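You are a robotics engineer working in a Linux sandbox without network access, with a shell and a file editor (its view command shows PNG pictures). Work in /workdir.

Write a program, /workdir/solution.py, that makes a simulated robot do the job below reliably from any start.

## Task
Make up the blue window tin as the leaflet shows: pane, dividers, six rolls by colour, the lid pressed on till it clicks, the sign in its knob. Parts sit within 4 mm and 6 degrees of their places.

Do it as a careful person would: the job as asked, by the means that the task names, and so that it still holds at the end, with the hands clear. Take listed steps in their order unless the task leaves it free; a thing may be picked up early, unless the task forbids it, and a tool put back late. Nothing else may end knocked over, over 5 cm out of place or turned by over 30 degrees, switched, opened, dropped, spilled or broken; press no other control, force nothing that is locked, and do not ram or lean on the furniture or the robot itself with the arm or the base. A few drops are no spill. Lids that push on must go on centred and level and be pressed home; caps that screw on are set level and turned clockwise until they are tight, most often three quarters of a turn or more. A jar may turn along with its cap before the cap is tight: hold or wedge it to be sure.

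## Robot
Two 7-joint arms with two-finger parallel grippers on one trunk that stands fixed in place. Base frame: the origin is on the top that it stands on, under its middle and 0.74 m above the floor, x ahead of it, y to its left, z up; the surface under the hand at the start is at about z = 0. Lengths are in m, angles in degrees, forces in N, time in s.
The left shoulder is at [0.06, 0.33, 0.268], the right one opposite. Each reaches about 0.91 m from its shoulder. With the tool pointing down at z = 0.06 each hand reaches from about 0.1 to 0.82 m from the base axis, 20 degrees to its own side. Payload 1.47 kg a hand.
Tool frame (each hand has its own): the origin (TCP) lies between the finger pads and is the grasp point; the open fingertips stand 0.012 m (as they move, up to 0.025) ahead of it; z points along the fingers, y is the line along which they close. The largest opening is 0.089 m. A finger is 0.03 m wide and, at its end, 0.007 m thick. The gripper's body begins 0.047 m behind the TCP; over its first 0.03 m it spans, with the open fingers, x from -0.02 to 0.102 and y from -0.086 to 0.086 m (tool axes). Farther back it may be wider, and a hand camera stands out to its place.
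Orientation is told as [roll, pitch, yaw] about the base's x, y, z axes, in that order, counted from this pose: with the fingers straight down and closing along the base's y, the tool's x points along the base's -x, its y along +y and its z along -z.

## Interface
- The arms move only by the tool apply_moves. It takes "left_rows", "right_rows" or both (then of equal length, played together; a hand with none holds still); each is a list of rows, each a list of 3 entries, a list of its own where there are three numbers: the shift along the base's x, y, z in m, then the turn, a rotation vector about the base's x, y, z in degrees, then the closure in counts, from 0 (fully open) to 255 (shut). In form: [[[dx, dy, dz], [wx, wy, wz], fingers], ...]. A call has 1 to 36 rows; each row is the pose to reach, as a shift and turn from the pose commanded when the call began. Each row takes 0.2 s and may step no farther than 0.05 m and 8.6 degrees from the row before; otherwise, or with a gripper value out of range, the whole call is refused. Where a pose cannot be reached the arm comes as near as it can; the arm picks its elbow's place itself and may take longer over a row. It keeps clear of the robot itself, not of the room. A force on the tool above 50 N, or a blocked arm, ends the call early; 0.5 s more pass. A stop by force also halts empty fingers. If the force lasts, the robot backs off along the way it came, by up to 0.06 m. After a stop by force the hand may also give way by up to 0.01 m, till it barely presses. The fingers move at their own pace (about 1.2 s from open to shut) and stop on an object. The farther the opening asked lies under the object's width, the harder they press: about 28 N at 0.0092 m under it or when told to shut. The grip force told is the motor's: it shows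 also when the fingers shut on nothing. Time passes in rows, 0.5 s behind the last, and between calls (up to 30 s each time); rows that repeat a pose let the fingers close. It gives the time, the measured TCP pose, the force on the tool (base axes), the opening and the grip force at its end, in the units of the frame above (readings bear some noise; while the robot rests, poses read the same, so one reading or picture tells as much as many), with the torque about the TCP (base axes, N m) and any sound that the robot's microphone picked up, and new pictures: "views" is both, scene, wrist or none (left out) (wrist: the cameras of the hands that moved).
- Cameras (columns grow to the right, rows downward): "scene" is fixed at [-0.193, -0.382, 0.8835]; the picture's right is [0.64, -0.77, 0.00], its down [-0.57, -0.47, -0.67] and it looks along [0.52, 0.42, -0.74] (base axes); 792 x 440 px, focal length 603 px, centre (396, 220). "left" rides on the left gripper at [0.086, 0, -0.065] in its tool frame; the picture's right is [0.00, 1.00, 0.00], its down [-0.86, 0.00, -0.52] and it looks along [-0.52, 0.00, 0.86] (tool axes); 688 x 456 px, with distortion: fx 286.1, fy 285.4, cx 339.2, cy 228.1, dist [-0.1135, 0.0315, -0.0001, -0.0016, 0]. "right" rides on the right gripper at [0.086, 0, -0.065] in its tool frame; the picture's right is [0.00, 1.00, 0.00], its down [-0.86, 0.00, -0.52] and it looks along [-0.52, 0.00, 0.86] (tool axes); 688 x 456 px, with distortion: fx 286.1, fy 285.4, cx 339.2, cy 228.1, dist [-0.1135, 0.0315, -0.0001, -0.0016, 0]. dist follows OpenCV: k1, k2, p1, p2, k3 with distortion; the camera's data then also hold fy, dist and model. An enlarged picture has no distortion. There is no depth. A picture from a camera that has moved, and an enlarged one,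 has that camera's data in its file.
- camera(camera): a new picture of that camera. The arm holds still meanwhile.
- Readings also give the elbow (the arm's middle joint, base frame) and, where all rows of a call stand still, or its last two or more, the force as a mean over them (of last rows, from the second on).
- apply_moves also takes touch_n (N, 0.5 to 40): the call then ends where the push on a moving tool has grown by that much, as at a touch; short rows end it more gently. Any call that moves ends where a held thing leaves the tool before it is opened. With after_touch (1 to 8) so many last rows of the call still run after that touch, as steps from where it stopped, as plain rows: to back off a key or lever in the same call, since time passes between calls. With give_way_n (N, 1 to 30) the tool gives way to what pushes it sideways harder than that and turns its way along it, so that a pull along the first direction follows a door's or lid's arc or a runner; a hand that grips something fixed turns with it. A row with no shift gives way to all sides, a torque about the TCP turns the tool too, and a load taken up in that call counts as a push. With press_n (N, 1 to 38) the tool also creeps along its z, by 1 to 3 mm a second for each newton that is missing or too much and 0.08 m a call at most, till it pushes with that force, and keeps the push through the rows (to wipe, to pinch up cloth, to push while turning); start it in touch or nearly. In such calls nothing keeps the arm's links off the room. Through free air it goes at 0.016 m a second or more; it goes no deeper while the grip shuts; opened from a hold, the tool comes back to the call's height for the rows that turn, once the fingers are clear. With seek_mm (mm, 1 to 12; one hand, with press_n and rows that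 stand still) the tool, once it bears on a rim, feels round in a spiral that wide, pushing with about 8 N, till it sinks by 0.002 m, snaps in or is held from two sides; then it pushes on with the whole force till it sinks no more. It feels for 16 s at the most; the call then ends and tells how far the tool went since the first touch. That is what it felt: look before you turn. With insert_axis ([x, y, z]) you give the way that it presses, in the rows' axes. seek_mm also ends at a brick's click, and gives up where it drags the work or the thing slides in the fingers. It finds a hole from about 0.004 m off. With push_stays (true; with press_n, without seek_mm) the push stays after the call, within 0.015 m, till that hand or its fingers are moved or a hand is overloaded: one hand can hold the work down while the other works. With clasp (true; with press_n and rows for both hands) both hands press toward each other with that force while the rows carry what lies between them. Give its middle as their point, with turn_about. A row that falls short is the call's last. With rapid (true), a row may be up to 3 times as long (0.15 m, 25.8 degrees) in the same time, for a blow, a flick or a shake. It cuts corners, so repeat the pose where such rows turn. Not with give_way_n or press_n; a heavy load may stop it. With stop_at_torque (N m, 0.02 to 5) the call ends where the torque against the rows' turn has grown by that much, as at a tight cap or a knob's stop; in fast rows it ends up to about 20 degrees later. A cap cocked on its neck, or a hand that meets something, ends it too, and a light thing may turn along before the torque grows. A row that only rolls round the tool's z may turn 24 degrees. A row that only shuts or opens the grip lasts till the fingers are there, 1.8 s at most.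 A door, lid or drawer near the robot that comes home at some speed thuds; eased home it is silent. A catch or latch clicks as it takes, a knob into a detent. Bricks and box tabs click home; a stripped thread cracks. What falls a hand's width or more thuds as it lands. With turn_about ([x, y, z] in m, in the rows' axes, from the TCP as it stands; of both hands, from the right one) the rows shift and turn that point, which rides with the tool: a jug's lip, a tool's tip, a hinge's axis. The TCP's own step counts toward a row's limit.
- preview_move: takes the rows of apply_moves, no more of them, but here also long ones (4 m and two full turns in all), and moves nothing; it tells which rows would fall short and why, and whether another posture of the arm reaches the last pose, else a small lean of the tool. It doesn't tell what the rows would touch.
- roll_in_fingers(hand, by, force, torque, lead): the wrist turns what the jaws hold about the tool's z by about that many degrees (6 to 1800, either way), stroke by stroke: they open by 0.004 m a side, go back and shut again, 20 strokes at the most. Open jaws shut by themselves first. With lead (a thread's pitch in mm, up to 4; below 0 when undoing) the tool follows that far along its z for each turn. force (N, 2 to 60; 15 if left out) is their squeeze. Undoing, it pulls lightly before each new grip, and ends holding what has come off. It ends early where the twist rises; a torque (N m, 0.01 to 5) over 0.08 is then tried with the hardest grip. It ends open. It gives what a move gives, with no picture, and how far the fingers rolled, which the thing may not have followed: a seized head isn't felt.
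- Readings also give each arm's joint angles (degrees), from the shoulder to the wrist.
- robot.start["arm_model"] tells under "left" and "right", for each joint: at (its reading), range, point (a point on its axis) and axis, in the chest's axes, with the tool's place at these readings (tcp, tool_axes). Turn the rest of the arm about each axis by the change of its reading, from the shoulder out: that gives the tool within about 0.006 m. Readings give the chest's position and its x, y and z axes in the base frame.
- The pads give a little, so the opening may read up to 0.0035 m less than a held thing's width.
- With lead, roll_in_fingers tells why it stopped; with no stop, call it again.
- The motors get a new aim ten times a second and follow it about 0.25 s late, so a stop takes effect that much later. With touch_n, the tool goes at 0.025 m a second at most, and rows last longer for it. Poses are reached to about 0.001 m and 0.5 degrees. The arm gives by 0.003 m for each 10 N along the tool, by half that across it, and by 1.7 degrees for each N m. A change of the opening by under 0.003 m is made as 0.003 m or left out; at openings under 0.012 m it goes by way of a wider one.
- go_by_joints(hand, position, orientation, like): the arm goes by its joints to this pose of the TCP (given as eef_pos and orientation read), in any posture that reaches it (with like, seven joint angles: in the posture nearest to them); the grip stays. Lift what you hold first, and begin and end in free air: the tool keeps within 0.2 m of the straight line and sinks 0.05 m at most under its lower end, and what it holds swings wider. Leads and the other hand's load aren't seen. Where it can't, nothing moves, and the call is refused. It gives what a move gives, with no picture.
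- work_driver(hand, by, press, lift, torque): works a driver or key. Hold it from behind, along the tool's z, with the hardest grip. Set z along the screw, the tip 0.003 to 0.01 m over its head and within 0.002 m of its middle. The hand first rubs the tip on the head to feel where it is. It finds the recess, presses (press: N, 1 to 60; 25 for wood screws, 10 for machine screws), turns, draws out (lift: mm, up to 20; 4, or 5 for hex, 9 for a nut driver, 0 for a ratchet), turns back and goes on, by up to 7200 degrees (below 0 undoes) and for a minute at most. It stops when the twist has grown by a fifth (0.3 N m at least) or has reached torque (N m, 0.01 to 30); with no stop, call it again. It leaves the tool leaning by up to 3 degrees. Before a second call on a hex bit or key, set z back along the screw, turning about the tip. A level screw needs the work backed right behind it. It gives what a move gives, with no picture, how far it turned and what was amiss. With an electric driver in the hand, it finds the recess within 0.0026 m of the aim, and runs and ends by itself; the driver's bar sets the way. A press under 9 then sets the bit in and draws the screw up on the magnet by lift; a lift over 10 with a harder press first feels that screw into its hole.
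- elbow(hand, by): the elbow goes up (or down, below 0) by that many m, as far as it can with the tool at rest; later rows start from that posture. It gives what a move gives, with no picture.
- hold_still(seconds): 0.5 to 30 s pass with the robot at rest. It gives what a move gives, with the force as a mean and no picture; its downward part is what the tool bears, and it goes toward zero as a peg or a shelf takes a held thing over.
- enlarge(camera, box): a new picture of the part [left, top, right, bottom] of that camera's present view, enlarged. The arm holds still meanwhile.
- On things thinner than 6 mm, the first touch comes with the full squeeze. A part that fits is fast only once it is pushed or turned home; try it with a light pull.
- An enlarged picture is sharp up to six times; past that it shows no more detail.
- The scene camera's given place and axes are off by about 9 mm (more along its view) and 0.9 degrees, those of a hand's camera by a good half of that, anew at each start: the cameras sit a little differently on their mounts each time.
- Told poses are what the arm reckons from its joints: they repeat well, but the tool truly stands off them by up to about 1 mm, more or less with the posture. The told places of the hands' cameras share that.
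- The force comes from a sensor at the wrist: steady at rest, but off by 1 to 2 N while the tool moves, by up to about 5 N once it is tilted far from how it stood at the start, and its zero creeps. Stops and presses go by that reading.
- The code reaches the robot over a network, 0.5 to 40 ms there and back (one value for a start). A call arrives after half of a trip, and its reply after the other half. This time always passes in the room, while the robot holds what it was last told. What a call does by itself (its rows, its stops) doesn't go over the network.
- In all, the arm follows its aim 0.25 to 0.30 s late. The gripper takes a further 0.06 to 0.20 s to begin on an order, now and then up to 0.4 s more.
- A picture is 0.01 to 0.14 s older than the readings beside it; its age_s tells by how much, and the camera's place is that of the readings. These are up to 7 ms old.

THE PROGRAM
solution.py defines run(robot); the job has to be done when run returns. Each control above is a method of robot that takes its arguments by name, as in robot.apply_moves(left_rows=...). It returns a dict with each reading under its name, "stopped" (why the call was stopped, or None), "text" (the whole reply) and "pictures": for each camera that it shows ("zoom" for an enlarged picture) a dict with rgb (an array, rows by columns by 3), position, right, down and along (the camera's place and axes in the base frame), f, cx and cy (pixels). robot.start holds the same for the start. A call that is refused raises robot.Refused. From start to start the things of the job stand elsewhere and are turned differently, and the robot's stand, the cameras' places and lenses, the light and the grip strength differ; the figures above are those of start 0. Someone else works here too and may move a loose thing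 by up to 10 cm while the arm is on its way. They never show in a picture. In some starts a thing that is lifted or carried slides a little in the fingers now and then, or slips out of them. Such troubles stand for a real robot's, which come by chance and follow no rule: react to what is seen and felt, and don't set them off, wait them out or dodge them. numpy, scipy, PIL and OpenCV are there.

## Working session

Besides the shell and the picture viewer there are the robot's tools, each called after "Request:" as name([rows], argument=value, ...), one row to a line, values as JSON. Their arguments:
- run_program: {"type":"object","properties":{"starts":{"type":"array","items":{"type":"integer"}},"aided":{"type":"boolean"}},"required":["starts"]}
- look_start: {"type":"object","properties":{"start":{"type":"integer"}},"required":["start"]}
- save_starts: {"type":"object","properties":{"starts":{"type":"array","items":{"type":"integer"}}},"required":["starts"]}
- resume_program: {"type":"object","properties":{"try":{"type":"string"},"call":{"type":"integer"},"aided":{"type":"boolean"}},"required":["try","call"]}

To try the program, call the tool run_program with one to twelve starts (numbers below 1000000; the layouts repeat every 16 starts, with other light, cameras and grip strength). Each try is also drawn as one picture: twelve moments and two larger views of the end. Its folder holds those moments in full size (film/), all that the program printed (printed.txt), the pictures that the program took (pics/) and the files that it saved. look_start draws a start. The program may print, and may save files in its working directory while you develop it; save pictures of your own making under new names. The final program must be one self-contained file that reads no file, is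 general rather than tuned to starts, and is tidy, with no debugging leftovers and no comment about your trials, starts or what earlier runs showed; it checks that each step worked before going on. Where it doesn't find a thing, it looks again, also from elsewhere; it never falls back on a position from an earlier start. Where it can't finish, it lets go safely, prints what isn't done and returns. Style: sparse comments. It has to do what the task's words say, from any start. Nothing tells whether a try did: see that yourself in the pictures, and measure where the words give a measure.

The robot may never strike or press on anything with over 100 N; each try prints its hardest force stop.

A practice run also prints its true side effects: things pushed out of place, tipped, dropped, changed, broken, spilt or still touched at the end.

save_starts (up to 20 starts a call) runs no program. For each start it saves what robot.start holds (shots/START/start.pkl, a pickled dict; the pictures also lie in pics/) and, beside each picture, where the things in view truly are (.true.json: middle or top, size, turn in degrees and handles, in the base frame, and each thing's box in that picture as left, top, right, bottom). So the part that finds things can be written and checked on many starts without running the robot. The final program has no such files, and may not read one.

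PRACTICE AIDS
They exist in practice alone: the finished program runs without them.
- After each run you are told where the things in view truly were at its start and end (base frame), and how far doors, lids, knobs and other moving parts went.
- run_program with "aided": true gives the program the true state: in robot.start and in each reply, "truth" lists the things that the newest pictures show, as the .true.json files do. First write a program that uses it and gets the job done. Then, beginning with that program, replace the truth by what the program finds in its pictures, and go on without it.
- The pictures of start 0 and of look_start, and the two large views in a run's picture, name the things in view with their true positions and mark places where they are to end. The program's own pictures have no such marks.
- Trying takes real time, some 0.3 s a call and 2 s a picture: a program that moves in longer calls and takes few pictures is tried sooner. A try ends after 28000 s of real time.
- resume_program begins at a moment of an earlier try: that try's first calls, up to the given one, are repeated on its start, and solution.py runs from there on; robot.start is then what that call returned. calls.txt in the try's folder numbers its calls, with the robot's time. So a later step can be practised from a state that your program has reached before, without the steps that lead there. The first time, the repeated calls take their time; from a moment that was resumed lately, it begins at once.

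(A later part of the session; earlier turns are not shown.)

```bash
cd /workdir && sed -n 560,1000p main.py
```

```text
    def set_pose(self, pose, inside=False):
        self.pose = pose @ DOWN if pose[2, 2] < 0 else pose
        self.lying, leaning = tilt_of(self.pose) > 45, tilt_of(self.pose) > 8
        self.shape, self.size = (self.body, 0.14) if leaning else (ROLL_END, 0.09)
        self.spread = [0.008, 0.012, 0.012, 10, 6, 0] if leaning else [0.012, 0.012, 0.006, 0, 0, 0]

    def guesses(self, places):
        for level in (0.03, 0.06, 0.09, 0.12):
            for flat, slope in product(places(self.body, frame(z=level, pitch=90), level, range(0, 180, 10)), (0, 25, -25, 50, -50)):
                yield self.body, flat @ frame(pitch=slope), [0.015, 0.008, 0.015, 10, 14, 0]
        for level in (0.102, 0.135, 0.16):
            for pose in places(ROLL_END, frame(z=level - self.top), level, [0], blur=1):
                yield ROLL_END, pose, [0.004, 0.004, 0.012, 0, 0, 0]

    def bed(self):
        """The frame of the lying roll with x along it and z upward."""
        return axes_at(self.pose[:3, 3], self.pose[:3, 2], upward(self.pose[:3, 2]))

    def side_grasps(self):
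        for turn, lean in product((0, 180), (0, 12, -12, 24, -24)):
            yield (lean / 15) ** 2, Grip(0.05, 0.06, 0.04, 0.06), self.bed() @ frame(roll=lean) @ frame(z=0.008, yaw=turn) @ DOWN

    def nudges(self):
        for side in (-1, 1):
            along, across, _ = side * levelled(self.bed())[:3, :3].T
            yield 0.016 * across, self.pose[:3, 3], 0.025
            yield 0.04 * along, self.pose[:3, 3] - 0.07 * along - 0.005 * UP, 0


class Lid(Part):
    grip, depth = Grip(0.024, 0.045, 0.0, 0.04), 0.023
    top, size, seat, clicked = 0.059, 0.15, frame(z=0.0785), False
    spread = [0.008, 0.008, 0.005, 4, 4, 3]

    def __init__(self):
        lid = (-115, 115, -80, 80, 0, 31.5)
        super().__init__("lid", Boxes([lid], BLUE, bevel=0.9), Boxes([lid, (-23, 23, -12, 12, 0, 59)], BLUE))
        self.face, self.core = face(230, 160, 31.5, BLUE), np.array([[0, 0, 0.03]])

    def guesses(self, places):
        for level in (0.04, 0.07, 0.1, 0.12):
            for flat, slope in product(places(self.face, frame(z=level - 0.0315), level, range(0, 180, 4)), SLOPES):
                yield self.shape, flat @ slope, [0.015, 0.015, 0.015, 12, 12, 4]


CAMERA, SIGHT = np.array([0.086, 0, -0.065]), np.array([-0.518, 0, 0.855])
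HOUSING = np.array([*product(np.linspace(0.03, 0.103, 6), (-0.025, 0, 0.025), np.linspace(-0.05, -0.11, 6)),
                    *product((-0.04, 0, 0.04), (-0.045, 0, 0.045), np.linspace(-0.09, -0.21, 5))])


@lru_cache
def hand_hull(width):
    return np.r_[finger(width, -1), finger(width, 1), HOUSING]


def viewpoint(point, yaw, distance):
    tool = frame(yaw=yaw) @ DOWN
    return frame(*(point - apply(tool, CAMERA + distance * SIGHT))) @ tool


class Hand:
    def __init__(self, robot, side, walls):
        self.robot, self.side, self.sign, self.walls = robot, side, 1 if side == "right" else -1, walls
        model, chest = robot.start["arm_model"][side], np.array(robot.start["chest position"])
        self.zero, self.limits = np.radians(model["at"]), np.radians(model["range"])
        self.points, self.axes = np.array(model["point"]) + chest, unit(np.array(model["axis"]))
        self.home = np.eye(4)
        self.home[:3, :3], self.home[:3, 3] = np.array(model["tool_axes"]).T, np.array(model["tcp"]) + chest
        self.column = np.array([0.06, -0.33 * self.sign])
        self.mount, self.closure, self.failed, self.knocks = np.zeros(6), 0, [], 0
        self.load, self.held, self.origin, self.clicked = None, None, None, False
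        self.read(robot.start)
        self.aim = self.pose

    def forward(self, joints):
        chain, points, axes = np.eye(4), [], []
        turns = Rotation.from_rotvec(self.axes * (joints - self.zero)[:, None]).as_matrix()
        for point, axis, turn in zip(self.points, self.axes, turns):
            points.append(apply(chain, point))
            axes.append(chain[:3, :3] @ axis)
            link = np.eye(4)
            link[:3, :3], link[:3, 3] = turn, point - turn @ point
            chain = chain @ link
        return chain @ self.home, np.array(points), np.array(axes)

    def joints(self, pose):
        """Joint angles for the pose with the elbow up, or None if it is out of reach or too near the walls."""
        hull = hand_hull(OPEN)
        if (self.walls.distance(apply(pose, hull)) < 0.008 - 0.2 * hull[:, 2]).any():
            return None
        x, y = pose[:2, 3] - self.column
        azimuth = np.degrees(np.arctan2(y, x))
        yaw = np.degrees(np.arctan2(-pose[0, 1], pose[1, 1]))
        joints = np.radians([self.sign * azimuth, -20, 0, 130, 0, 75, self.sign * (180 - (yaw - azimuth) % 360)])
        free = [0, 1, 3, 4, 5, 6]
        for _ in range(30):
            tool, points, axes = self.forward(joints)
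            error = np.r_[pose[:3, 3] - tool[:3, 3], 0.3 * np.radians(turn_between(tool, pose))]
            if np.linalg.norm(error) < 1e-4:
                joints[6] = (joints[6] + np.pi) % (2 * np.pi) - np.pi
                # High poses are reached by the joints, which keeps farther from the limits than rows do.
                spare = np.degrees(np.minimum(joints - self.limits[:, 0], self.limits[:, 1] - joints).min())
                return np.degrees(joints) if spare > (3.5 if pose[2, 3] > 0.2 else 2) else None
            slope = np.c_[np.cross(axes, tool[:3, 3] - points), 0.3 * axes].T[:, free]
            step = np.linalg.solve(slope.T @ slope + 1e-5 * np.eye(6), slope.T @ error)
            joints[free] += step * min(1, 0.4 / abs(step).max())
        return None

    def inward(self, pose):
        """The pose drawn back from the walls to where the hand is free to turn."""
        beyond = np.maximum((inverse(self.walls.pose) @ pose)[:3, 3] - (0.55, 0.06, np.inf), 0)
        return frame(*-self.walls.pose[:3, :3] @ beyond) @ pose

    def crowding(self, pose, width, things, margin=0.012):
        """A penalty for too little room between the hand and the robot, the table or the things."""
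        hull = apply(pose, hand_hull(width))
        gaps = [np.linalg.norm(hull[:, :2] - axis, axis=1).min() - radius
                for axis, radius in ((self.column, 0.06), (self.column * [1, -1], 0.145), (0, 0.06))]
        gaps.append(hull[:, 2].min() + 0.012)
        near = [thing.distance(hull).min() for thing in things]
        touching = 8 * sum(gap < MM for gap in near) + 20 * (gaps[1] < -0.006)
        return sum((max(margin - gap, 0) / 0.006) ** 2 for gap in gaps + near) + touching

    def cost(self, pose, width, things, margin=0.012):
        """How awkward a pose is: by the room, the joints, the reach and what has failed there before."""
        joints = self.joints(pose)
        if joints is None:
            return np.inf
        near = [bad for bad in self.failed if apart(pose, bad) < 0.012 + 0.07 * abs(pose[2, 1])]
        failures = sum(np.linalg.norm(turn_between(pose, bad)) < 6 for bad in near)
        strain = (joints[6] / 130) ** 4 + np.sum((pose[:2, 3] - self.column) ** 2) / 0.25
        return self.crowding(pose, width, things, margin) + strain + 30 * failures

    def read(self, reply):
        self.pose = frame(*reply[self.side + "_eef_pos"], *reply[self.side + "_orientation"]) @ DOWN
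        self.width = reply[self.side + "_width"]
        self.clicked |= any(sound in reply.get("text", "") for sound in ("snap", "click"))
        if self.load and self.width < self.held.squeeze + 0.0012:
            part, self.load, self.aim = self.load, None, self.pose
            part.lose(self.pose)
            raise Trouble(f"the {part.name} is not in the fingers")
        return reply

    def rows(self, rows, **options):
        rows = [[list(map(float, shift)), list(map(float, turn)), self.closure] for shift, turn in rows]
        return self.read(self.robot.apply_moves(**{self.side + "_rows": rows}, **options))

    def stay(self, count, **options):
        return self.rows(np.zeros((count, 2, 3)), **options)

    def grip(self, width):
        closure = float(255 * (1 - width / OPEN))
        if closure != self.closure:
            self.closure = closure
            self.stay(3)

    def take(self, part, grip, origin):
        self.grip(grip.squeeze)
        self.load, self.held, self.origin, self.clicked = part, grip, origin, False
        self.stay(1)
        if not -0.0045 < self.width - grip.width < 0.0015:
            self.load = None
            raise Trouble(f"the {part.name} is askew or not alone in the fingers")

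    def let_go(self):
        self.load = None
        self.grip(self.held.release)

    def move(self, goal, step=0.03, **options):
        """Goes in a straight line; tells whether something stopped it."""
        for _ in range(2):
            shift, turn = goal[:3, 3] - self.aim[:3, 3], turn_between(self.aim, goal)
            count = int(max(np.linalg.norm(shift) / step, np.linalg.norm(turn) / 6)) + 1
            start = self.aim
            for first in range(0, count, 36):
                rows = np.arange(1, min(count - first, 36) + 1)[:, None, None] / count * np.array([shift, turn])
                stopped = self.rows(rows, **options)["stopped"]
                share = (self.pose - start)[:3, 3] @ shift / (shift @ shift + 1e-9) if stopped else (first + len(rows)) / count
                self.aim = np.eye(4)
                self.aim[:3, :3] = Rotation.from_rotvec(min(share, 1) * turn, degrees=True).as_matrix() @ start[:3, :3]
                self.aim[:3, 3] = start[:3, 3] + share * shift
                if stopped:
                    return True
            if np.linalg.norm(self.pose[:3, 3] - goal[:3, 3]) < 0.003:
                return False
            self.aim = self.pose
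        self.failed.append(goal)
        raise Unreachable(f"the {self.side} hand falls short")

    def rise(self, z):
        if self.pose[2, 3] < z - 0.003:
            self.move(at_height(self.aim, z))

    def travel(self, goal):
        """Goes by the joints, swinging and turning only well away from the walls and the arms' columns."""
        joints = self.joints(goal)
        if joints is None:
            raise Unreachable(f"the {self.side} hand cannot reach that far")
        legs, turning = [(goal, joints)], np.linalg.norm(turn_between(self.pose, goal)) > 20
        for end in (goal, self.pose):
            clear = self.inward(frame(x=0.3 - end[0, 3]) @ end if turning and end[0, 3] < 0.3 else end)
            if apart(clear, end) > 0.03:
                there, via = self.joints(end), self.joints(clear)
                if there is not None and via is not None and abs(via - there).max() < 90:
                    legs.insert(0, (clear, via))
        for pose, like in legs:
            angles = Rotation.from_matrix((pose @ DOWN)[:3, :3]).as_euler("xyz", degrees=True)
            try:
                reply = self.robot.go_by_joints(hand=self.side, position=pose[:3, 3].tolist(),
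                                                orientation=angles.tolist(), like=like.tolist())
            except self.robot.Refused:
                self.failed.append(goal)
                raise Unreachable(f"the {self.side} arm has no way there") from None
            stopped = self.read(reply)["stopped"]
            self.aim = self.pose if stopped else pose
            if stopped:
                self.knocks += 1
                self.failed.append(goal)
                raise Trouble(stopped)

    def look(self, point=None, zoom=1):
        self.read(self.robot.hold_still(seconds=0.5))
        if point is None:
            picture = self.robot.camera(camera=self.side)["pictures"][self.side]
        else:
            lens = self.robot.start["pictures"][self.side]
            ray = apply(inverse(self.pose), point) - CAMERA
            offset = np.array([ray[1], ray @ np.cross(SIGHT, [0, 1, 0])]) / (ray @ SIGHT)
            size = np.array(lens["rgb"].shape[1::-1])
            half = size / 2 / zoom
            middle = np.clip([lens["cx"], lens["cy"]] + lens["f"] * offset, half, size - half)
            box = np.r_[middle - half, middle + half].astype(int).tolist()
            picture = self.robot.enlarge(camera=self.side, box=box)["pictures"]["zoom"]
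        return View(picture, self.mount, self.pose, self.width)


SURVEY = {"right": ((0.42, -0.32, 90, 0), (0.46, -0.36, 180, 22), (0.46, -0.1, 180, 22), (0.42, -0.24, 270, 0)),
          "left": ((0.34, 0.16, 90, 0), (0.38, 0.14, 180, 22), (0.38, 0.4, 180, 22), (0.34, 0.36, 260, 0))}
WIGGLE = ((0, 0), (-1, 0), (1, 0), (-2, 0), (2, 0), (0, -1.5), (0, 1.5), (-3, 0), (3, 0))
TOLERANCES = ((0.0025, 2.5), (0.0032, 3.5), (0.004, 5))
# The hand's turn, tilt and spin in a nudge.
PUSHING = [*product(range(0, 360, 90), (0, 20, -20, 40, -40), [0])]
ROLLING = [*product((90, 270), range(-24, 25, 4), (0, 10, -10))]
MEETING = (0.35, 0, 0.3)
RAILS = (-100, -50, 0, 50, 100)


class Job:
    def __init__(self, robot):
        # The wall behind the leaflet and the shelf to its right; they are taken to be near until it is seen.
        walls = Boxes([(-900, 900, 214, 900, -100, 900), (695, 1500, -900, 900, -100, 900)], None, step=500)
        self.walls = Thing("walls", walls, pose=frame(0.45, yaw=-90))
        self.hands = Hand(robot, "right", self.walls), Hand(robot, "left", self.walls)
        self.tin = Thing("tin", TIN, Boxes([(-111.5, 111.5, -76.5, 76.5, 0, 3), *WALLS], BLUE, step=50), frame(0.3, 0.05))
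        self.leaflet = Thing("leaflet", Boxes([(-210, 210, 0, 300, 0, 0)], BRIGHT), Boxes([(-210, 210, 0, 300, -170, 0)], BRIGHT))
        rails = [(-120, 120, y - 10, y + 10, 0, 22) for y in RAILS]
        self.rack = Thing("slotted board", face(250, 250, 8, DARK), Boxes([(-125, 125, -125, 125, 0, 8), *rails], DARK, step=50))
        card = TAN_ON_YELLOW, TAN, TAN
        self.pane = Plate("pane", 170, 84, (GLASS, GLASS, None), frame(0, -0.0709, FLOOR))
        self.long = Plate("long divider", 214, 56, card, frame(0, 0.0041, FLOOR), product((-37, -35, 35, 37), range(30, 56, 2)))
        self.shorts = [Plate("short divider", 136, 56, card, frame(x, 0.0041, FLOOR, yaw=90), product((-1, 1), range(2, 28, 2)))
                       for x in (-0.0361, 0.0361)]
        self.rolls = [Roll(colour, x, y) for colour, x in zip(TINTS, (-0.0723, 0, 0.0723)) for y in (0.0391, -0.031)]
        self.lid, self.sign = Lid(), Sign()
        self.parts = [self.pane, self.long, *self.shorts, *self.rolls, self.lid, self.sign]
        self.parked, self.reviewer, self.clutter, self.surveys = set(), None, None, 0

    def other(self, hand):
        return self.hands[hand is self.hands[0]]

    def things(self, without=None):
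        return [thing for thing in (self.tin, self.leaflet, self.walls, *self.parts) if thing.pose is not None and thing is not without]

    def missing(self, kind):
        held = [hand.load for hand in self.hands]
        return [part for part in self.parts if isinstance(part, kind) and part.pose is None and part not in held]

    def park(self, hand):
        """Puts the hand aside, facing the tin."""
        if hand not in self.parked:
            hand.rise(CARRY)
            x, y = self.tin.pose[:2, 3]
            hand.travel(frame(max(x, 0.3), y - 0.38 * hand.sign, 0.4, yaw=90 * hand.sign) @ DOWN)
            if not hand.load:
                hand.grip(OPEN)
            self.parked.add(hand)

    def use(self, hand):
        self.park(self.other(hand))
        self.parked.discard(hand)

    # Finding things

    def overview(self):
        """Pictures of the whole table, from other places each time."""
        views, round_ = [], self.surveys % 3
        self.surveys += 1
        for hand in self.hands:
            if not hand.load:
                self.use(hand)
                hand.grip(OPEN)
                for x, y, yaw, tilt in SURVEY[hand.side]:
                    shift = (0, -0.05, 0.04)[round_]
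                    with suppress(Unreachable):
                        hand.travel(frame(x + shift, y + shift * hand.sign / 2, 0.37, yaw=yaw + 400 * shift) @ DOWN @ frame(pitch=tilt))
                        views.append(hand.look())
        return views

    def around(self, hand, point, size, count=3):
        """Close pictures of a point from several sides."""
        self.use(hand)
        hand.rise(0.2)
        if not hand.load:
            hand.grip(OPEN)
        x, y = point[:2] - hand.column
        views, azimuth = [], np.degrees(np.arctan2(y, x))
        outside = CLOSED_TIN.distance(apply(inverse(self.tin.pose), [point * [1, 1, 0]]))[0] > 0
        for k, wanted in enumerate(np.linspace(300, 60, count)):
            options = []
            for turn, farther in product(range(-60, 61, 20), (0, 0.06, 0.12)):
                distance = 0.28 + 0.04 * (k % 2) + farther
                facing = viewpoint(point, azimuth + wanted + turn, distance)
                pose = hand.inward(facing)
                hidden = CLOSED_TIN.distance(apply(inverse(self.tin.pose), np.linspace(point, apply(pose, CAMERA), 20))) < 0.02
                penalty = (turn / 25) ** 2 + farther / 0.04 + (apart(pose, facing) / 0.08) ** 2 + 1.5 * hidden.sum() * outside
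                options.append((penalty + hand.cost(pose, OPEN, self.things(), 0.03), distance, pose))
            for cost, distance, pose in sorted(options, key=lambda option: option[0])[:3]:
                with suppress(Unreachable):
                    if cost < 30:
                        hand.travel(pose)
                        views.append(hand.look(point, max(0.75 * distance / size, 1.4)))
                    break
        if len(views) < 2:
            raise Trouble("there is no way to a close look")
        return views

    def tin_guesses(self, views, *known):
        rim = (230, 160, 110) if self.lid.clicked else (223, 153, 90)
        places = [*known, *sweep(views, face(*rim, BLUE), np.eye(4), rim[2] * MM, range(0, 180, 4), 8, blur=2, spacing=0.05)]
        found = [best_fit(views, self.tin.shape, [place, place @ frame(yaw=180)], [0.01, 0.01, 0, 0, 0, 4]) for place in places]
        return sorted(found, key=lambda item: -support(views, self.tin.shape, item[0], 6))

    def calibrate(self, hand, guess):
        """Finds the tin and, from its known shape, how the hand's camera sits on its mount."""
        views, results = self.around(hand, apply(guess, 0.06 * UP), 0.135, 4), []
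        spread = [0.012, 0.012, 0, 0, 0, 4]
        for flip in (0, 180):
            hand.mount[:] = 0
            pose = search(views, TIN, guess @ frame(yaw=flip), spread)
            pose = refine(views, TIN, pose, spread, (16, 12, 8, 5, 3, 2, 2), hand.mount)
            results.append((support(views, TIN, pose), pose, hand.mount.copy()))
        score, pose, mount = max(results, key=lambda result: result[0])
        if score > 0.6:
            self.tin.pose, hand.mount[:] = pose, mount
        else:
            hand.mount[:] = 0
        return score > 0.6

    def begin(self):
        for _ in range(3):
            views = self.overview()
            for guess, _ in self.tin_guesses(views)[:2]:
                with suppress(Trouble):
                    if self.calibrate(self.hands[1], guess) and self.calibrate(self.hands[0], self.tin.pose):
                        self.parked.clear()
                        return self.find_parts(views)
        raise Trouble("the tin is not to be found")

    def find_tin(self, views):
        pose, score = self.tin_guesses(views, self.tin.pose)[0]
        if score > 0.45 and apart(pose, self.tin.pose) < 0.15:
            self.set_tin(pose)

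    def set_tin(self, pose):
        for part in self.parts:
            if part.placed:
                part.pose = pose @ inverse(self.tin.pose) @ part.pose
        if apart(pose, self.tin.pose) > 0.02:
            self.parked.clear()
        self.tin.pose = pose

    def find_leaflet(self, views):
        guesses = sweep(views, self.leaflet.shape, frame(z=0.005, roll=60), 0, range(-130, -49, 2), 10, [self.walls])
        pose, score = best_fit(views, self.leaflet.shape, guesses, [0.03, 0.004, 0.004, 0, 1.5, 1])
        if score > 0.55:
            self.leaflet.pose, self.walls.pose = pose, levelled(pose)

    def find_parts(self, views):
        if self.leaflet.pose is None:
            self.find_leaflet(views)
        for part in self.parts:
            if not part.placed and not any(hand.load is part for hand in self.hands):
                part.pose = None
        if self.lid.pose is None:
            guesses = sweep(views, self.lid.face, frame(z=0.007), 0.04, range(0, 180, 4), 3, [self.tin])
            pose, score = best_fit(views, self.lid.shape, guesses, self.lid.spread)
            self.lid.pose = pose if score > 0.4 else None
        self.find_plates(views)
        self.find_rolls(views)
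        self.clutter = cv2.dilate(np.linalg.norm(edges_from_above(views, 0.004, None, 1.5), axis=2), np.ones((25, 25)))

    def find_plates(self, views):
        guesses = sweep(views, self.rack.shape, np.eye(4), 0.008, range(0, 90, 3), 2, [self.tin])
        board, _ = best_fit(views, self.rack.shape, guesses, [0.005, 0.005, 0, 0, 0, 3])
        slots = Boxes([(-120, 120, y - 2.5, y + 2.5, 22, 22) for y in RAILS], DARK)
        self.rack.pose = max(board, board @ frame(yaw=90), key=lambda pose: support(views, slots, pose))
        plates = self.missing(Plate)
        found = [[plate.fit_in_slot(views, self.rack.pose @ frame(y=y * MM, z=0.008)) for y in RAILS] for plate in plates]
        scores = np.array([[score for _, score in row] for row in found]).reshape(-1, len(RAILS))
        for k, slot in zip(*linear_sum_assignment(np.maximum(scores, 0.45), maximize=True)):
            if scores[k, slot] > (0.45 if plates[k].lost_at is None else 0.55):
                plates[k].set_pose(found[k][slot][0])

    def find_fallen(self, views, part, least):
        """Looks for a part that lies, leans or stands anywhere, above all near where it was lost."""
        def places(shape, rest, level, turns, blur=1.5, alone=False):
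            avoid = [thing for thing in self.things() if alone or thing is self.leaflet]
            return sweep(views, shape, rest, level, turns, 4, avoid, blur, part.lost_at)

        found = [(*fit(views, shape, pose, spread), shape, spread) for shape, pose, spread in part.guesses(places)]
        found = [item for item in sorted(found, key=lambda item: -item[1]) if self.may_be(views, part, item[0])]
        found = [fit(views, shape, pose, spread) for pose, _, shape, spread in found[:6]] + [item[:2] for item in found[:1]]
        for pose, score in sorted(found, key=lambda item: -item[1]):
            if score > least and self.may_be(views, part, pose):
                return part.set_pose(pose)

    def may_be(self, views, part, pose):
        """Whether the part could be at that pose, by its colour and by what else is there."""
        core = apply(pose, part.core)
        gaps = np.min([core[:, 2]] + [thing.distance(core) for thing in self.things()], 0)
        if part in self.rolls:
            return gaps.min() > 0.017 and colour_of(views, pose) == part.colour
        shared = [np.mean(thing.distance(core) < 0.004) for thing in self.things() if isinstance(thing, Plate)]
        return gaps.min() > -0.006 and max(shared, default=0) < 0.35

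    def find_rolls(self, views):
        def take(found, colour=None):
            for pose, score in sorted(found, key=lambda item: -item[1]):
                for roll in self.missing(Roll):
                    if score > 0.45 and colour in (None, roll.colour) and self.may_be(views, roll, pose):
                        roll.set_pose(pose)
```

```bash
cd /workdir && sed -n 1000,1440p main.py
```

```text
                        roll.set_pose(pose)

        guesses = sweep(views, ROLL_END, frame(z=0.053), 0.102, [0], 8, self.things(), blur=1)
        standing = [fit(views, ROLL_END, pose, [0.004, 0.004, 0.005, 0, 0, 0]) for pose in guesses]
        take([(pose, score) for pose, score in standing if score > 0.62])
        for colour in reversed(TINTS):
            if any(roll.pose is None for roll in self.rolls if roll.colour == colour):
                shape = Cylinder(TINTS[colour])
                guesses = sweep(views, shape, frame(z=0.027, pitch=90), 0.027, range(0, 180, 10), 20, self.things() + [self.rack])
                take([fit(views, shape, pose, [0.004, 0.008, 0.015, 10, 0, 0]) for pose in guesses], colour)

    def survey(self):
        views = self.overview()
        self.find_tin(views)
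        self.find_parts(views)
        self.reviewer = None
        return views

    def find_again(self, part):
        """Looks over the table, then closely where the part was lost, then in the tin."""
        views = self.survey()
        if part.pose is None:
            part.lose(self.rack.pose if isinstance(part, Plate) else self.tin.pose)
            point = at_height(part.lost_at, 0.04)[:3, 3]
            self.find_fallen(self.around(self.hands[int(point[1] > 0)], point, 0.25, 4), part, 0.56)
        if part.pose is None:
            self.confirm(self.hands[part.tries % 2], part)
        if part.pose is None:
            self.find_fallen(views, part, 0.45)

    def inspect(self, hand, part):
        """Measures where the part is from close by."""
        point = apply(part.pose, part.centre if part.lying else 0.6 * part.top * UP)
        views = self.around(hand, point, part.size)
        pose, score = part.measure(views)
        if score < (0.42 if part.lying else 0.5) or part in self.rolls and colour_of(views, pose) != part.colour:
            part.lose(part.pose)
            raise Trouble(f"the {part.name} is not where it was")
        part.pose, part.lost_at = levelled(pose) if tilt_of(pose) < 1.5 else pose, None

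    def review(self, hand, fresh=None):
        """Measures the tin and checks the part just put in, and the rolls that stand in it."""
        for again in (False, True):
            height = 0.135 if self.sign.placed else 0.11 if self.lid.placed else 0.06
            views = self.around(hand, apply(self.tin.pose, height * UP), 0.135)
            pose, score = fit(views, self.tin.shape, self.tin.pose, [0.006, 0.006, 0, 0, 0, 3])
            if score > (0.2 if again else 0.5):
                break
            if again:
                raise Trouble("the tin is not to be found")
            self.survey()
        self.set_tin(pose)
        self.reviewer = hand
        for part in self.parts:
            if part.placed and (part is fresh or part is self.lid or part in self.rolls and not self.lid.placed):
                self.check(views, part, *TOLERANCES[max(part.tries // 3, part is not fresh)])

    def check(self, views, part, off, lean):
        seat = self.seat(part)
        pose, score = fit(views, part.shape, seat, np.minimum(part.spread, [0.002, 0.002, 0.0005, 1, 0.3, 1]))
        other = best_fit(views, part.shape, [frame(z=z) @ seat for z in np.arange(0, 0.03 if score < 0.5 else MM, 0.007)], part.spread)
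        if other[1] > score + 0.12:
            pose, score = other
        error, seen = inverse(seat) @ pose, score > (0.4 if part in (self.pane, self.lid) else 0.55)
        if part is self.lid and self.lid.clicked:
            part.pose = pose if seen else seat
        elif seen:
            part.pose = pose
            part.placed = part is not self.lid and apart(pose, seat) < off and error[2, 3] < 0.0035 and tilt_of(error) < lean
        else:
            part.placed = False
            part.lose(seat)

    def seat(self, part):
        if part is self.sign and self.lid.placed:
            return at_height(levelled(self.lid.pose), part.seat[2, 3])
        return self.tin.pose @ part.seat

    # Handling things

    def ease(self, hand, part, pose, width, margin=0.012):
        before = frame(*0.06 * upward(pose[:3, 1])) @ pose
        if any(hand.joints(at_height(before, z)) is None for z in np.linspace(CARRY, before[2, 3], 3)):
            return np.inf
        return hand.cost(pose, width, self.things(without=part), margin)

    def seats(self, hand, part, hold):
        poses = [self.seat(part) @ frame(yaw=turn) for turn in (0, 180)]
        return sorted(((self.ease(hand, part, pose @ hold, part.grip.release, 0.005), pose) for pose in poses), key=lambda option: option[0])

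    def plan(self, part, hands=None):
        """The easiest way to take the part to its seat; it has no grasp if there is none."""
        hands = hands or self.hands
        best = Plan(np.inf, min(hands, key=lambda hand: hand.sign * part.pose[1, 3]), None, None, None)
        for hand in hands:
            across, options = 20 * ((part.pose[1, 3] - self.tin.pose[1, 3]) * hand.sign > 0.12), []
            if part.lying:
                options = [(across + penalty + self.digging(tool, grip), grip, tool, part.pose) for penalty, grip, tool in part.side_grasps()]
            for higher, tilt in product(part.raises, part.tilts):
                penalty, hold = across + (tilt / 12) ** 2 + higher / MM, frame(z=higher) @ part.hold(tilt)
                if not part.lying and penalty < best.cost:
                    penalty += self.seats(hand, part, hold)[0][0]
                    poses = [part.pose @ frame(yaw=turn) for turn in part.turns]
                    options += [(penalty + self.trapping(part, pose @ hold), part.grip, pose @ hold, pose) for pose in poses]
            for penalty, grip, tool, pose in sorted(options, key=lambda option: option[0]):
                if penalty < best.cost and penalty + hand.crowding(tool, grip.opening, self.things(part)) < best.cost:
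                    cost = penalty + self.ease(hand, part, tool, grip.opening)
                    if cost < best.cost:
                        best = Plan(cost, hand, grip, tool, inverse(pose) @ tool)
        return best

    def trapping(self, part, tool):
        """A penalty for anything else that the fingers would shut on."""
        widths = np.linspace(part.grip.width, part.grip.opening, 5)
        tips = apply(tool, [(x, side * width / 2, fingertips(width)) for x, side, width in product((-0.015, 0, 0.015), (-1, 1), widths)])
        return 60 * any(thing.distance(tips).min() < 0 for thing in self.things(without=part))

    def digging(self, tool, grip):
        """A penalty for fingers that would have to sink into the table or the slotted board."""
        hull = apply(tool, hand_hull(grip.width))
        hull = hull[hull[:, 2] < 0.025]
        return 5 * (min(hull[:, 2].min(initial=0), self.rack.distance(hull).min(initial=0)) / MM) ** 2

    def hemmed_in(self, part, plan):
        if plan.grasp is None:
            return True
        hull = apply(plan.grasp, hand_hull(plan.grip.opening))
        hull = hull[apply(inverse(part.bed()), hull)[:, 2] > 0.002]
        gap = min(thing.distance(hull).min() for thing in self.things(without=part) + [self.rack])
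        return gap < 0.002 or self.digging(plan.grasp, plan.grip) > 45

    def cramped(self, plate, way):
        """A penalty for moving a lying plate toward other things or across rails."""
        core = apply(plate.pose, plate.core)
        beside = np.array([thing.distance(core + way + 0.02 * UP) for thing in self.things(without=plate)])
        rails = np.array([self.rack.distance(core + share * way) for share in (0.25, 0.5, 0.75, 1)])
        inward = max(0.15 - apart(frame(*core.mean(0) + way), self.rack.pose), 0)
        return 1000 * (np.maximum(0.07 - beside, 0) ** 2).sum() + 3000 * np.maximum(-0.002 - rails, 0).sum() + 300 * inward

    def strokes(self, hand, roll, way):
        """How many more nudges after this one would bring a lying roll to where the fingers have room."""
        things, core, shifts = self.things(without=roll) + [self.rack], apply(roll.pose, roll.core), [way]
        for count in range(roll.patience):
            shifts = [shift for shift in shifts if min(thing.distance(core + shift).min() for thing in things) > 0.02]
            for shift, (_, grip, tool) in product(shifts, roll.side_grasps()):
                if hand.crowding(frame(*shift) @ tool, grip.opening, things) < 2 and hand.joints(frame(*shift) @ tool) is not None:
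                    return count
            shifts = np.unique(np.round([shift + step for shift, (step, _, _) in product(shifts, roll.nudges())], 5), axis=0)
        return roll.patience + 3 * (len(shifts) == 0)

    def plan_nudge(self, hand, part):
        """The best way to move a lying part into the open: its shift, the tool's first pose and the opening."""
        middle, options = apply(part.pose, part.centre), []
        for way, pivot, radius in part.nudges():
            width = 0.03 if radius else 0
            penalty = 15 * self.strokes(hand, part, way) if part in self.rolls else self.cramped(part, way)
            penalty += 30 * any(np.linalg.norm(middle + way - place) < 0.6 * np.linalg.norm(way) for place in part.trail)
            penalty += 100 * np.linalg.norm(np.cross(pivot - middle, unit(way)))
            for turn, tilt, spin in ROLLING if radius else PUSHING:
                tips = frame(*pivot, yaw=heading(part.bed()) + turn) @ DOWN @ frame(pitch=tilt) @ frame(yaw=spin)
                shift = -0.3 * (way @ tips[:3, 0]) * tips[:3, 0] if radius else 0.0105 * abs(tips[2, 0]) * UP
                start = frame(*shift) @ tips @ frame(z=-radius - fingertips(width))
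                cost = max(self.ease(hand, part, pose, width) + hand.crowding(pose, width, [self.rack], 0.008)
                           for pose in (start, frame(*way) @ start))
                options.append((penalty + cost + (abs(tilt) + abs(spin)) / 4, way, start, width))
        cost, way, start, width = min(options, key=lambda option: option[0])
        if cost == np.inf:
            raise Trouble(f"the {part.name} is out of reach")
        return way, start, width

    def nudge(self, hand, part):
        """Pushes or rolls a lying part with the fingertips, away from what it lies against."""
        way, start, width = self.plan_nudge(hand, part)
        middle = apply(part.pose, part.centre)
        part.trail += middle, middle + way
        hand.travel(at_height(start, CARRY))
        hand.grip(width)
        if hand.move(frame(z=0.06) @ start, touch_n=8) or hand.move(frame(z=0.006) @ start, step=0.002, touch_n=5):
            hand.failed.append(start)
            raise Trouble(f"the fingers met something over the {part.name}")
        if width:
            hand.move(frame(z=-0.002) @ start, step=MM, touch_n=2)
            hand.rows([(max(k, 0) * way / 16, (0, 0, 0)) for k in range(-2, 33)], press_n=4, insert_axis=[0, 0, -1])
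            hand.aim = hand.pose
        else:
            if hand.move(start, step=MM / 2, touch_n=3):
                hand.move(frame(z=MM / 2) @ hand.aim)
            hand.move(frame(*1.25 * way) @ hand.aim, step=0.0015, touch_n=4)
        hand.move(frame(z=0.01) @ hand.aim, step=0.002)
        views = self.around(hand, middle + way, part.size + 0.02)
        part.pose, _ = best_fit(views, part.shape, [frame(*share * way) @ part.pose for share in np.arange(0, 2.1, 0.25)], part.spread)

    def pick(self, part, plan):
        _, hand, grip, grasp, _ = plan
        if grasp is None:
            raise Trouble(f"the {part.name} is out of reach")
        back = upward(grasp[:3, 1])
        before = frame(*(0.07 if part.lying else 0.045) * back) @ grasp
        hand.travel(at_height(before, CARRY))
        hand.grip(grip.opening)
        touched = hand.move(before, touch_n=8)
        _, score = fit([hand.look()], part.shape, part.pose, [0.002, 0.002, 0.002, 0, 0, 0])
        if score < 0.5 and (part.doubted is None or apart(part.doubted, part.pose) > 0.003):
            part.doubted = part.pose
            raise Trouble(f"the {part.name} seems to have been moved")
        slack = 0.007 if part in self.rolls and part.lying else 0.003
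        if touched or hand.move(grasp, step=0.002, touch_n=5) and hand.pose[2, 3] > grasp[2, 3] + slack:
            hand.failed.append(grasp)
            hand.move(before)
            raise Trouble(f"the hand met something beside the {part.name}")
        hand.take(part, grip, grasp)
        hand.rise(CARRY)

    def offer_roll(self, giver, taker, roll, middle):
        """Turns the roll's open end to the taker; tells the roll's pose as the taker sees it, and the hold."""
        def facing(distance):
            return middle @ frame(z=distance) @ DOWN

        def show(offer):
            giver.travel(offer)
            taker.travel(facing(0.15))
            return taker.look(apply(middle, roll.top * UP), 2.5)

        offers = [frame(*MEETING, 0, -45 * end, 90 * end * giver.sign) @ DOWN @ frame(z=-0.008) for end in (1, -1)]
        roughness = []
        for offer in offers:
            view = show(offer)
            pose, _ = fit([view], ROLL_END, middle, [0.012, 0.012, 0, 0, 0, 0])
            roughness.append(crinkles(view, pose))
            taker.travel(facing(0.26))
        views = [show(offers[np.argmax(roughness)])]
        taker.grip(0.07)
        taker.move(facing(0.095))
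        pose, score = fit(views + [taker.look()], ROLL_END, middle, [0.012, 0.012, 0.004, 0, 0, 0])
        if score < 0.4:
            raise Trouble("the roll is not seen in the other hand")
        return pose, roll.hold()

    def offer_plate(self, giver, taker, plate, held):
        """Turns the plate's upper edge to the taker; tells the plate's pose as the taker sees it, and the hold."""
        plate.depth, options, in_the_way = 0.016, [], apply(held, hand_hull(giver.held.release))
        for turn, tilt, shift in product((0, 180), (0, 15, -15, 25, -25), (0, -0.02, 0.02)):
            hold = frame(shift, yaw=turn) @ plate.hold(tilt)
            gap = min(cdist(apply(frame(z=z) @ hold, hand_hull(0.03)), in_the_way).min() for z in (0, 0.02, 0.04))
            penalty = min(self.seats(taker, plate, hold)[0][0], 50) + (tilt / 12) ** 2 + 300 * abs(shift) + (max(0.012 - gap, 0) / MM) ** 2
            for side, lean, swing in product((90, -90), (30, 45, 60, 75), (0, 30, -30)):
                pose = frame(*MEETING, 0, -lean, swing - 90 * giver.sign) @ frame(*-plate.centre, yaw=side)
                steep = max(tilt_of(pose @ held @ DOWN), lean)
                if steep < 85 and all(penalty < option[0] for option in options):
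                    cost = giver.cost(pose @ held, OPEN, []) + taker.cost(pose @ frame(z=0.1) @ hold, OPEN, [])
                    options.append((penalty + cost + (steep / 45) ** 2 + abs(swing) / 30, pose, hold))
        _, pose, hold = min(options, key=lambda option: option[0])
        giver.travel(pose @ held)
        views = []
        for aside in (0.08, 0):
            taker.travel(pose @ frame(y=aside * np.sign(held[1, 2]), z=0.1) @ hold)
            views.append(taker.look())
        taker.grip(0.03)
        seen, score = fit(views, plate.body, pose, [0.005, 0.005, 0.004, 4, 2, 4])
        return seen if score > 0.4 else pose, hold

    def hand_over(self, giver, part, held):
        """The other hand takes a part that was lying by its upper end."""
        taker = self.other(giver)
        self.parked.discard(taker)
        try:
            if part in self.rolls:
                pose, hold = self.offer_roll(giver, taker, part, frame(*MEETING, 0, -45, -90 * giver.sign))
            else:
                pose, hold = self.offer_plate(giver, taker, part, held)
            taker.move(pose @ frame(z=0.035) @ hold)
            if taker.move(pose @ hold, step=0.002, touch_n=5):
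                raise Trouble("the hands have met")
            taker.take(part, part.grip, None)
        except Trouble:
            taker.grip(part.grip.opening)
            taker.move(taker.aim @ frame(z=-0.08))
            raise
        giver.let_go()
        giver.move(giver.aim @ frame(z=-0.08), step=0.01)
        part.pose = None
        self.use(taker)
        return taker, hold

    def tin_in_place(self, watcher):
        view = watcher.look(apply(self.tin.pose, 0.05 * UP), 2.5)
        pose, score = fit([view], self.tin.shape, self.tin.pose, [0.004, 0.004, 0, 0, 0, 2])
        return score > 0.3 and apart(pose, self.tin.pose) < 0.006

    def lower(self, hand, seat, hold, slack, height=0.0):
        """Feels the part down to that height over its seat, trying a little to the sides where it catches."""
        for x, y in WIGGLE:
            goal = seat @ frame(x * MM, y * MM, height) @ hold
            hand.move(at_height(goal, hand.pose[2, 3] + 0.003), touch_n=8)
            if not hand.move(goal, step=MM, touch_n=3) or hand.pose[2, 3] - goal[2, 3] < slack:
                return
            hand.move(frame(z=0.003) @ hand.aim)
        raise Trouble(f"the {hand.load.name} catches on something")

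    def press_lid(self, hand):
        for force, rows in ((12, 8), (25, 8), (38, 8), (38, 24)):
            if force < 30 or not hand.clicked:
                hand.stay(rows, press_n=force, insert_axis=[0, 0, -1])
        hand.aim = hand.pose
        if not hand.clicked:
            hand.move(frame(z=-0.014) @ hand.aim, step=0.4 * MM, touch_n=40)
        if not hand.clicked:
            raise Trouble("the lid has not clicked")
        self.lid.clicked, self.tin.shape = True, CLOSED_TIN

    def hover(self, hand, part, hold):
        """Brings the part over its seat, either way round; tells the seat."""
        height = 0.03 if part in (self.lid, self.sign) else 0.102
        checked = False
        for _ in range(3):
            seat = self.seats(hand, part, hold)[0][1]
            with suppress(Unreachable):
                hand.rise(CARRY)
                hand.travel(at_height(seat @ hold, CARRY + 0.02 * (part is self.sign)))
                if checked or self.tin_in_place(self.other(hand)):
                    hand.move(seat @ frame(z=height) @ hold)
                    return seat
                checked = True
                self.review(self.other(hand))
                self.use(hand)
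        raise Trouble(f"there is no way to the {part.name}'s seat")

    def set_in(self, hand, part, hold):
        seat = self.hover(hand, part, hold)
        if part in self.shorts:
            # Its back end runs close by the wall, and the fingers must stay over the long divider.
            self.lower(hand, frame(*-0.002 * self.tin.pose[:3, 1]) @ seat, hold, 0, 0.075)
            self.lower(hand, seat, hold, 0.004, part.depth + 0.002)
        elif part in self.rolls:
            self.lower(hand, seat, hold, 0.02, 0.004)
        else:
            self.lower(hand, seat, hold, 0.013 if part in (self.lid, self.sign) else 0.03, -0.003)
        if part is self.lid:
            self.press_lid(hand)
        hand.let_go()
        hand.rise(CARRY)

    def confirm(self, hand, part):
        part.set_pose(self.seat(part), inside=True)
        part.placed = True
        self.review(hand, part)

    def next_part(self):
        return next((part for part in self.parts if not part.placed), None)

    def put(self, part):
        if part.pose is None:
            self.find_again(part)
            if part is not self.next_part() or part.pose is None:
                return
        hand = self.plan(part).hand
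        placer = self.other(hand) if part.lying else hand
        if self.reviewer is not placer:
            self.review(placer)
            if part is not self.next_part() or part.pose is None:
                return
        for nudges in range(part.patience + 1):
            self.inspect(hand, part)
            plan = self.plan(part, [hand])
            if nudges == part.patience or not part.lying or not self.hemmed_in(part, plan):
                break
            self.nudge(hand, part)
        self.pick(part, plan)
        if part.inverted:
            return self.tip_over(hand, part, plan.hold)
        hand, hold = self.hand_over(hand, part, plan.hold) if part.lying else (hand, plan.hold)
        self.set_in(hand, part, hold)
        self.confirm(hand, part)

    def free_spot(self, hand, part):
        """A pose for the part on the bare table."""
        middle = np.s_[70:-70:12, 90:180:12]
        spots = GRID[middle].reshape(-1, 3)
        room = np.min([thing.distance(spots) for thing in self.things(part) + [self.rack]], 0)
        best = np.argsort(self.clutter[middle].ravel() + 20 * np.maximum(part.size - 0.03 - room, 0))[:30]
        poses = [frame(*spot + part.foot * UP, yaw=turn) for spot in spots[best] for turn in range(0, 360, 90)]
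        return min(poses, key=lambda pose: self.ease(hand, part, pose @ part.hold(), part.grip.opening) + 10 * abs(pose[1, 3]))

    def set_down(self, hand):
        """Puts what the hand holds back where it came from."""
        part = hand.load
        self.use(hand)
        if hand.origin is None:
            part.set_pose(self.free_spot(hand, part))
            hand.origin = part.pose @ part.hold()
        hand.rise(CARRY)
        with suppress(Trouble):
            hand.travel(at_height(hand.origin, CARRY))
            hand.move(frame(z=0.04) @ hand.origin, touch_n=5)
            self.lower(hand, hand.origin @ DOWN, DOWN, 0.01)
        if hand.load:
            hand.move(at_height(hand.aim, hand.origin[2, 3]), step=0.002, touch_n=3)
            hand.let_go()

    def tip_over(self, hand, plate, hold):
        """Lays a plate that is held by its foot on the table, to be taken anew."""
        spot = self.free_spot(hand, plate)
        poses = [spot @ frame(z=0.002, yaw=turn) @ frame(y=0.02 * side, roll=50 * side) @ hold for turn in (0, 180) for side in (-1, 1)]
        hand.origin = min(poses, key=lambda pose: self.ease(hand, plate, pose, plate.grip.release))
        self.set_down(hand)
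        hand.move(hand.aim @ frame(z=-0.04), step=0.005)
        plate.lose(spot)

    def recover(self):
        """Lifts the hands clear and sets down whatever is held."""
        self.reviewer = None
        for hand in sorted(self.hands, key=lambda hand: hand.load is not None):
            with suppress(Trouble):
                if hand.load:
                    self.set_down(hand)
                if hand.pose[2, 3] < CARRY - 0.01:
                    hand.grip(min(hand.width + 0.01, OPEN))
                    hand.rise(CARRY)

    def work(self):
        self.begin()
        while (part := self.next_part()) and part.tries < 8 and sum(hand.knocks for hand in self.hands) < 2:
            part.tries += 1
            try:
                self.put(part)
            except Trouble as trouble:
                print(f"Trying again: {trouble}.")
                self.recover()


def run(robot):
    job = Job(robot)
    try:
        job.work()
    except Trouble as trouble:
        print(trouble)
    for hand in job.hands:
        with suppress(Trouble):
            job.park(hand)
    undone = [part.name for part in job.parts if not part.placed]
    print("Not done: " + ", ".join(undone) if undone else "The tin is made up.")
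```

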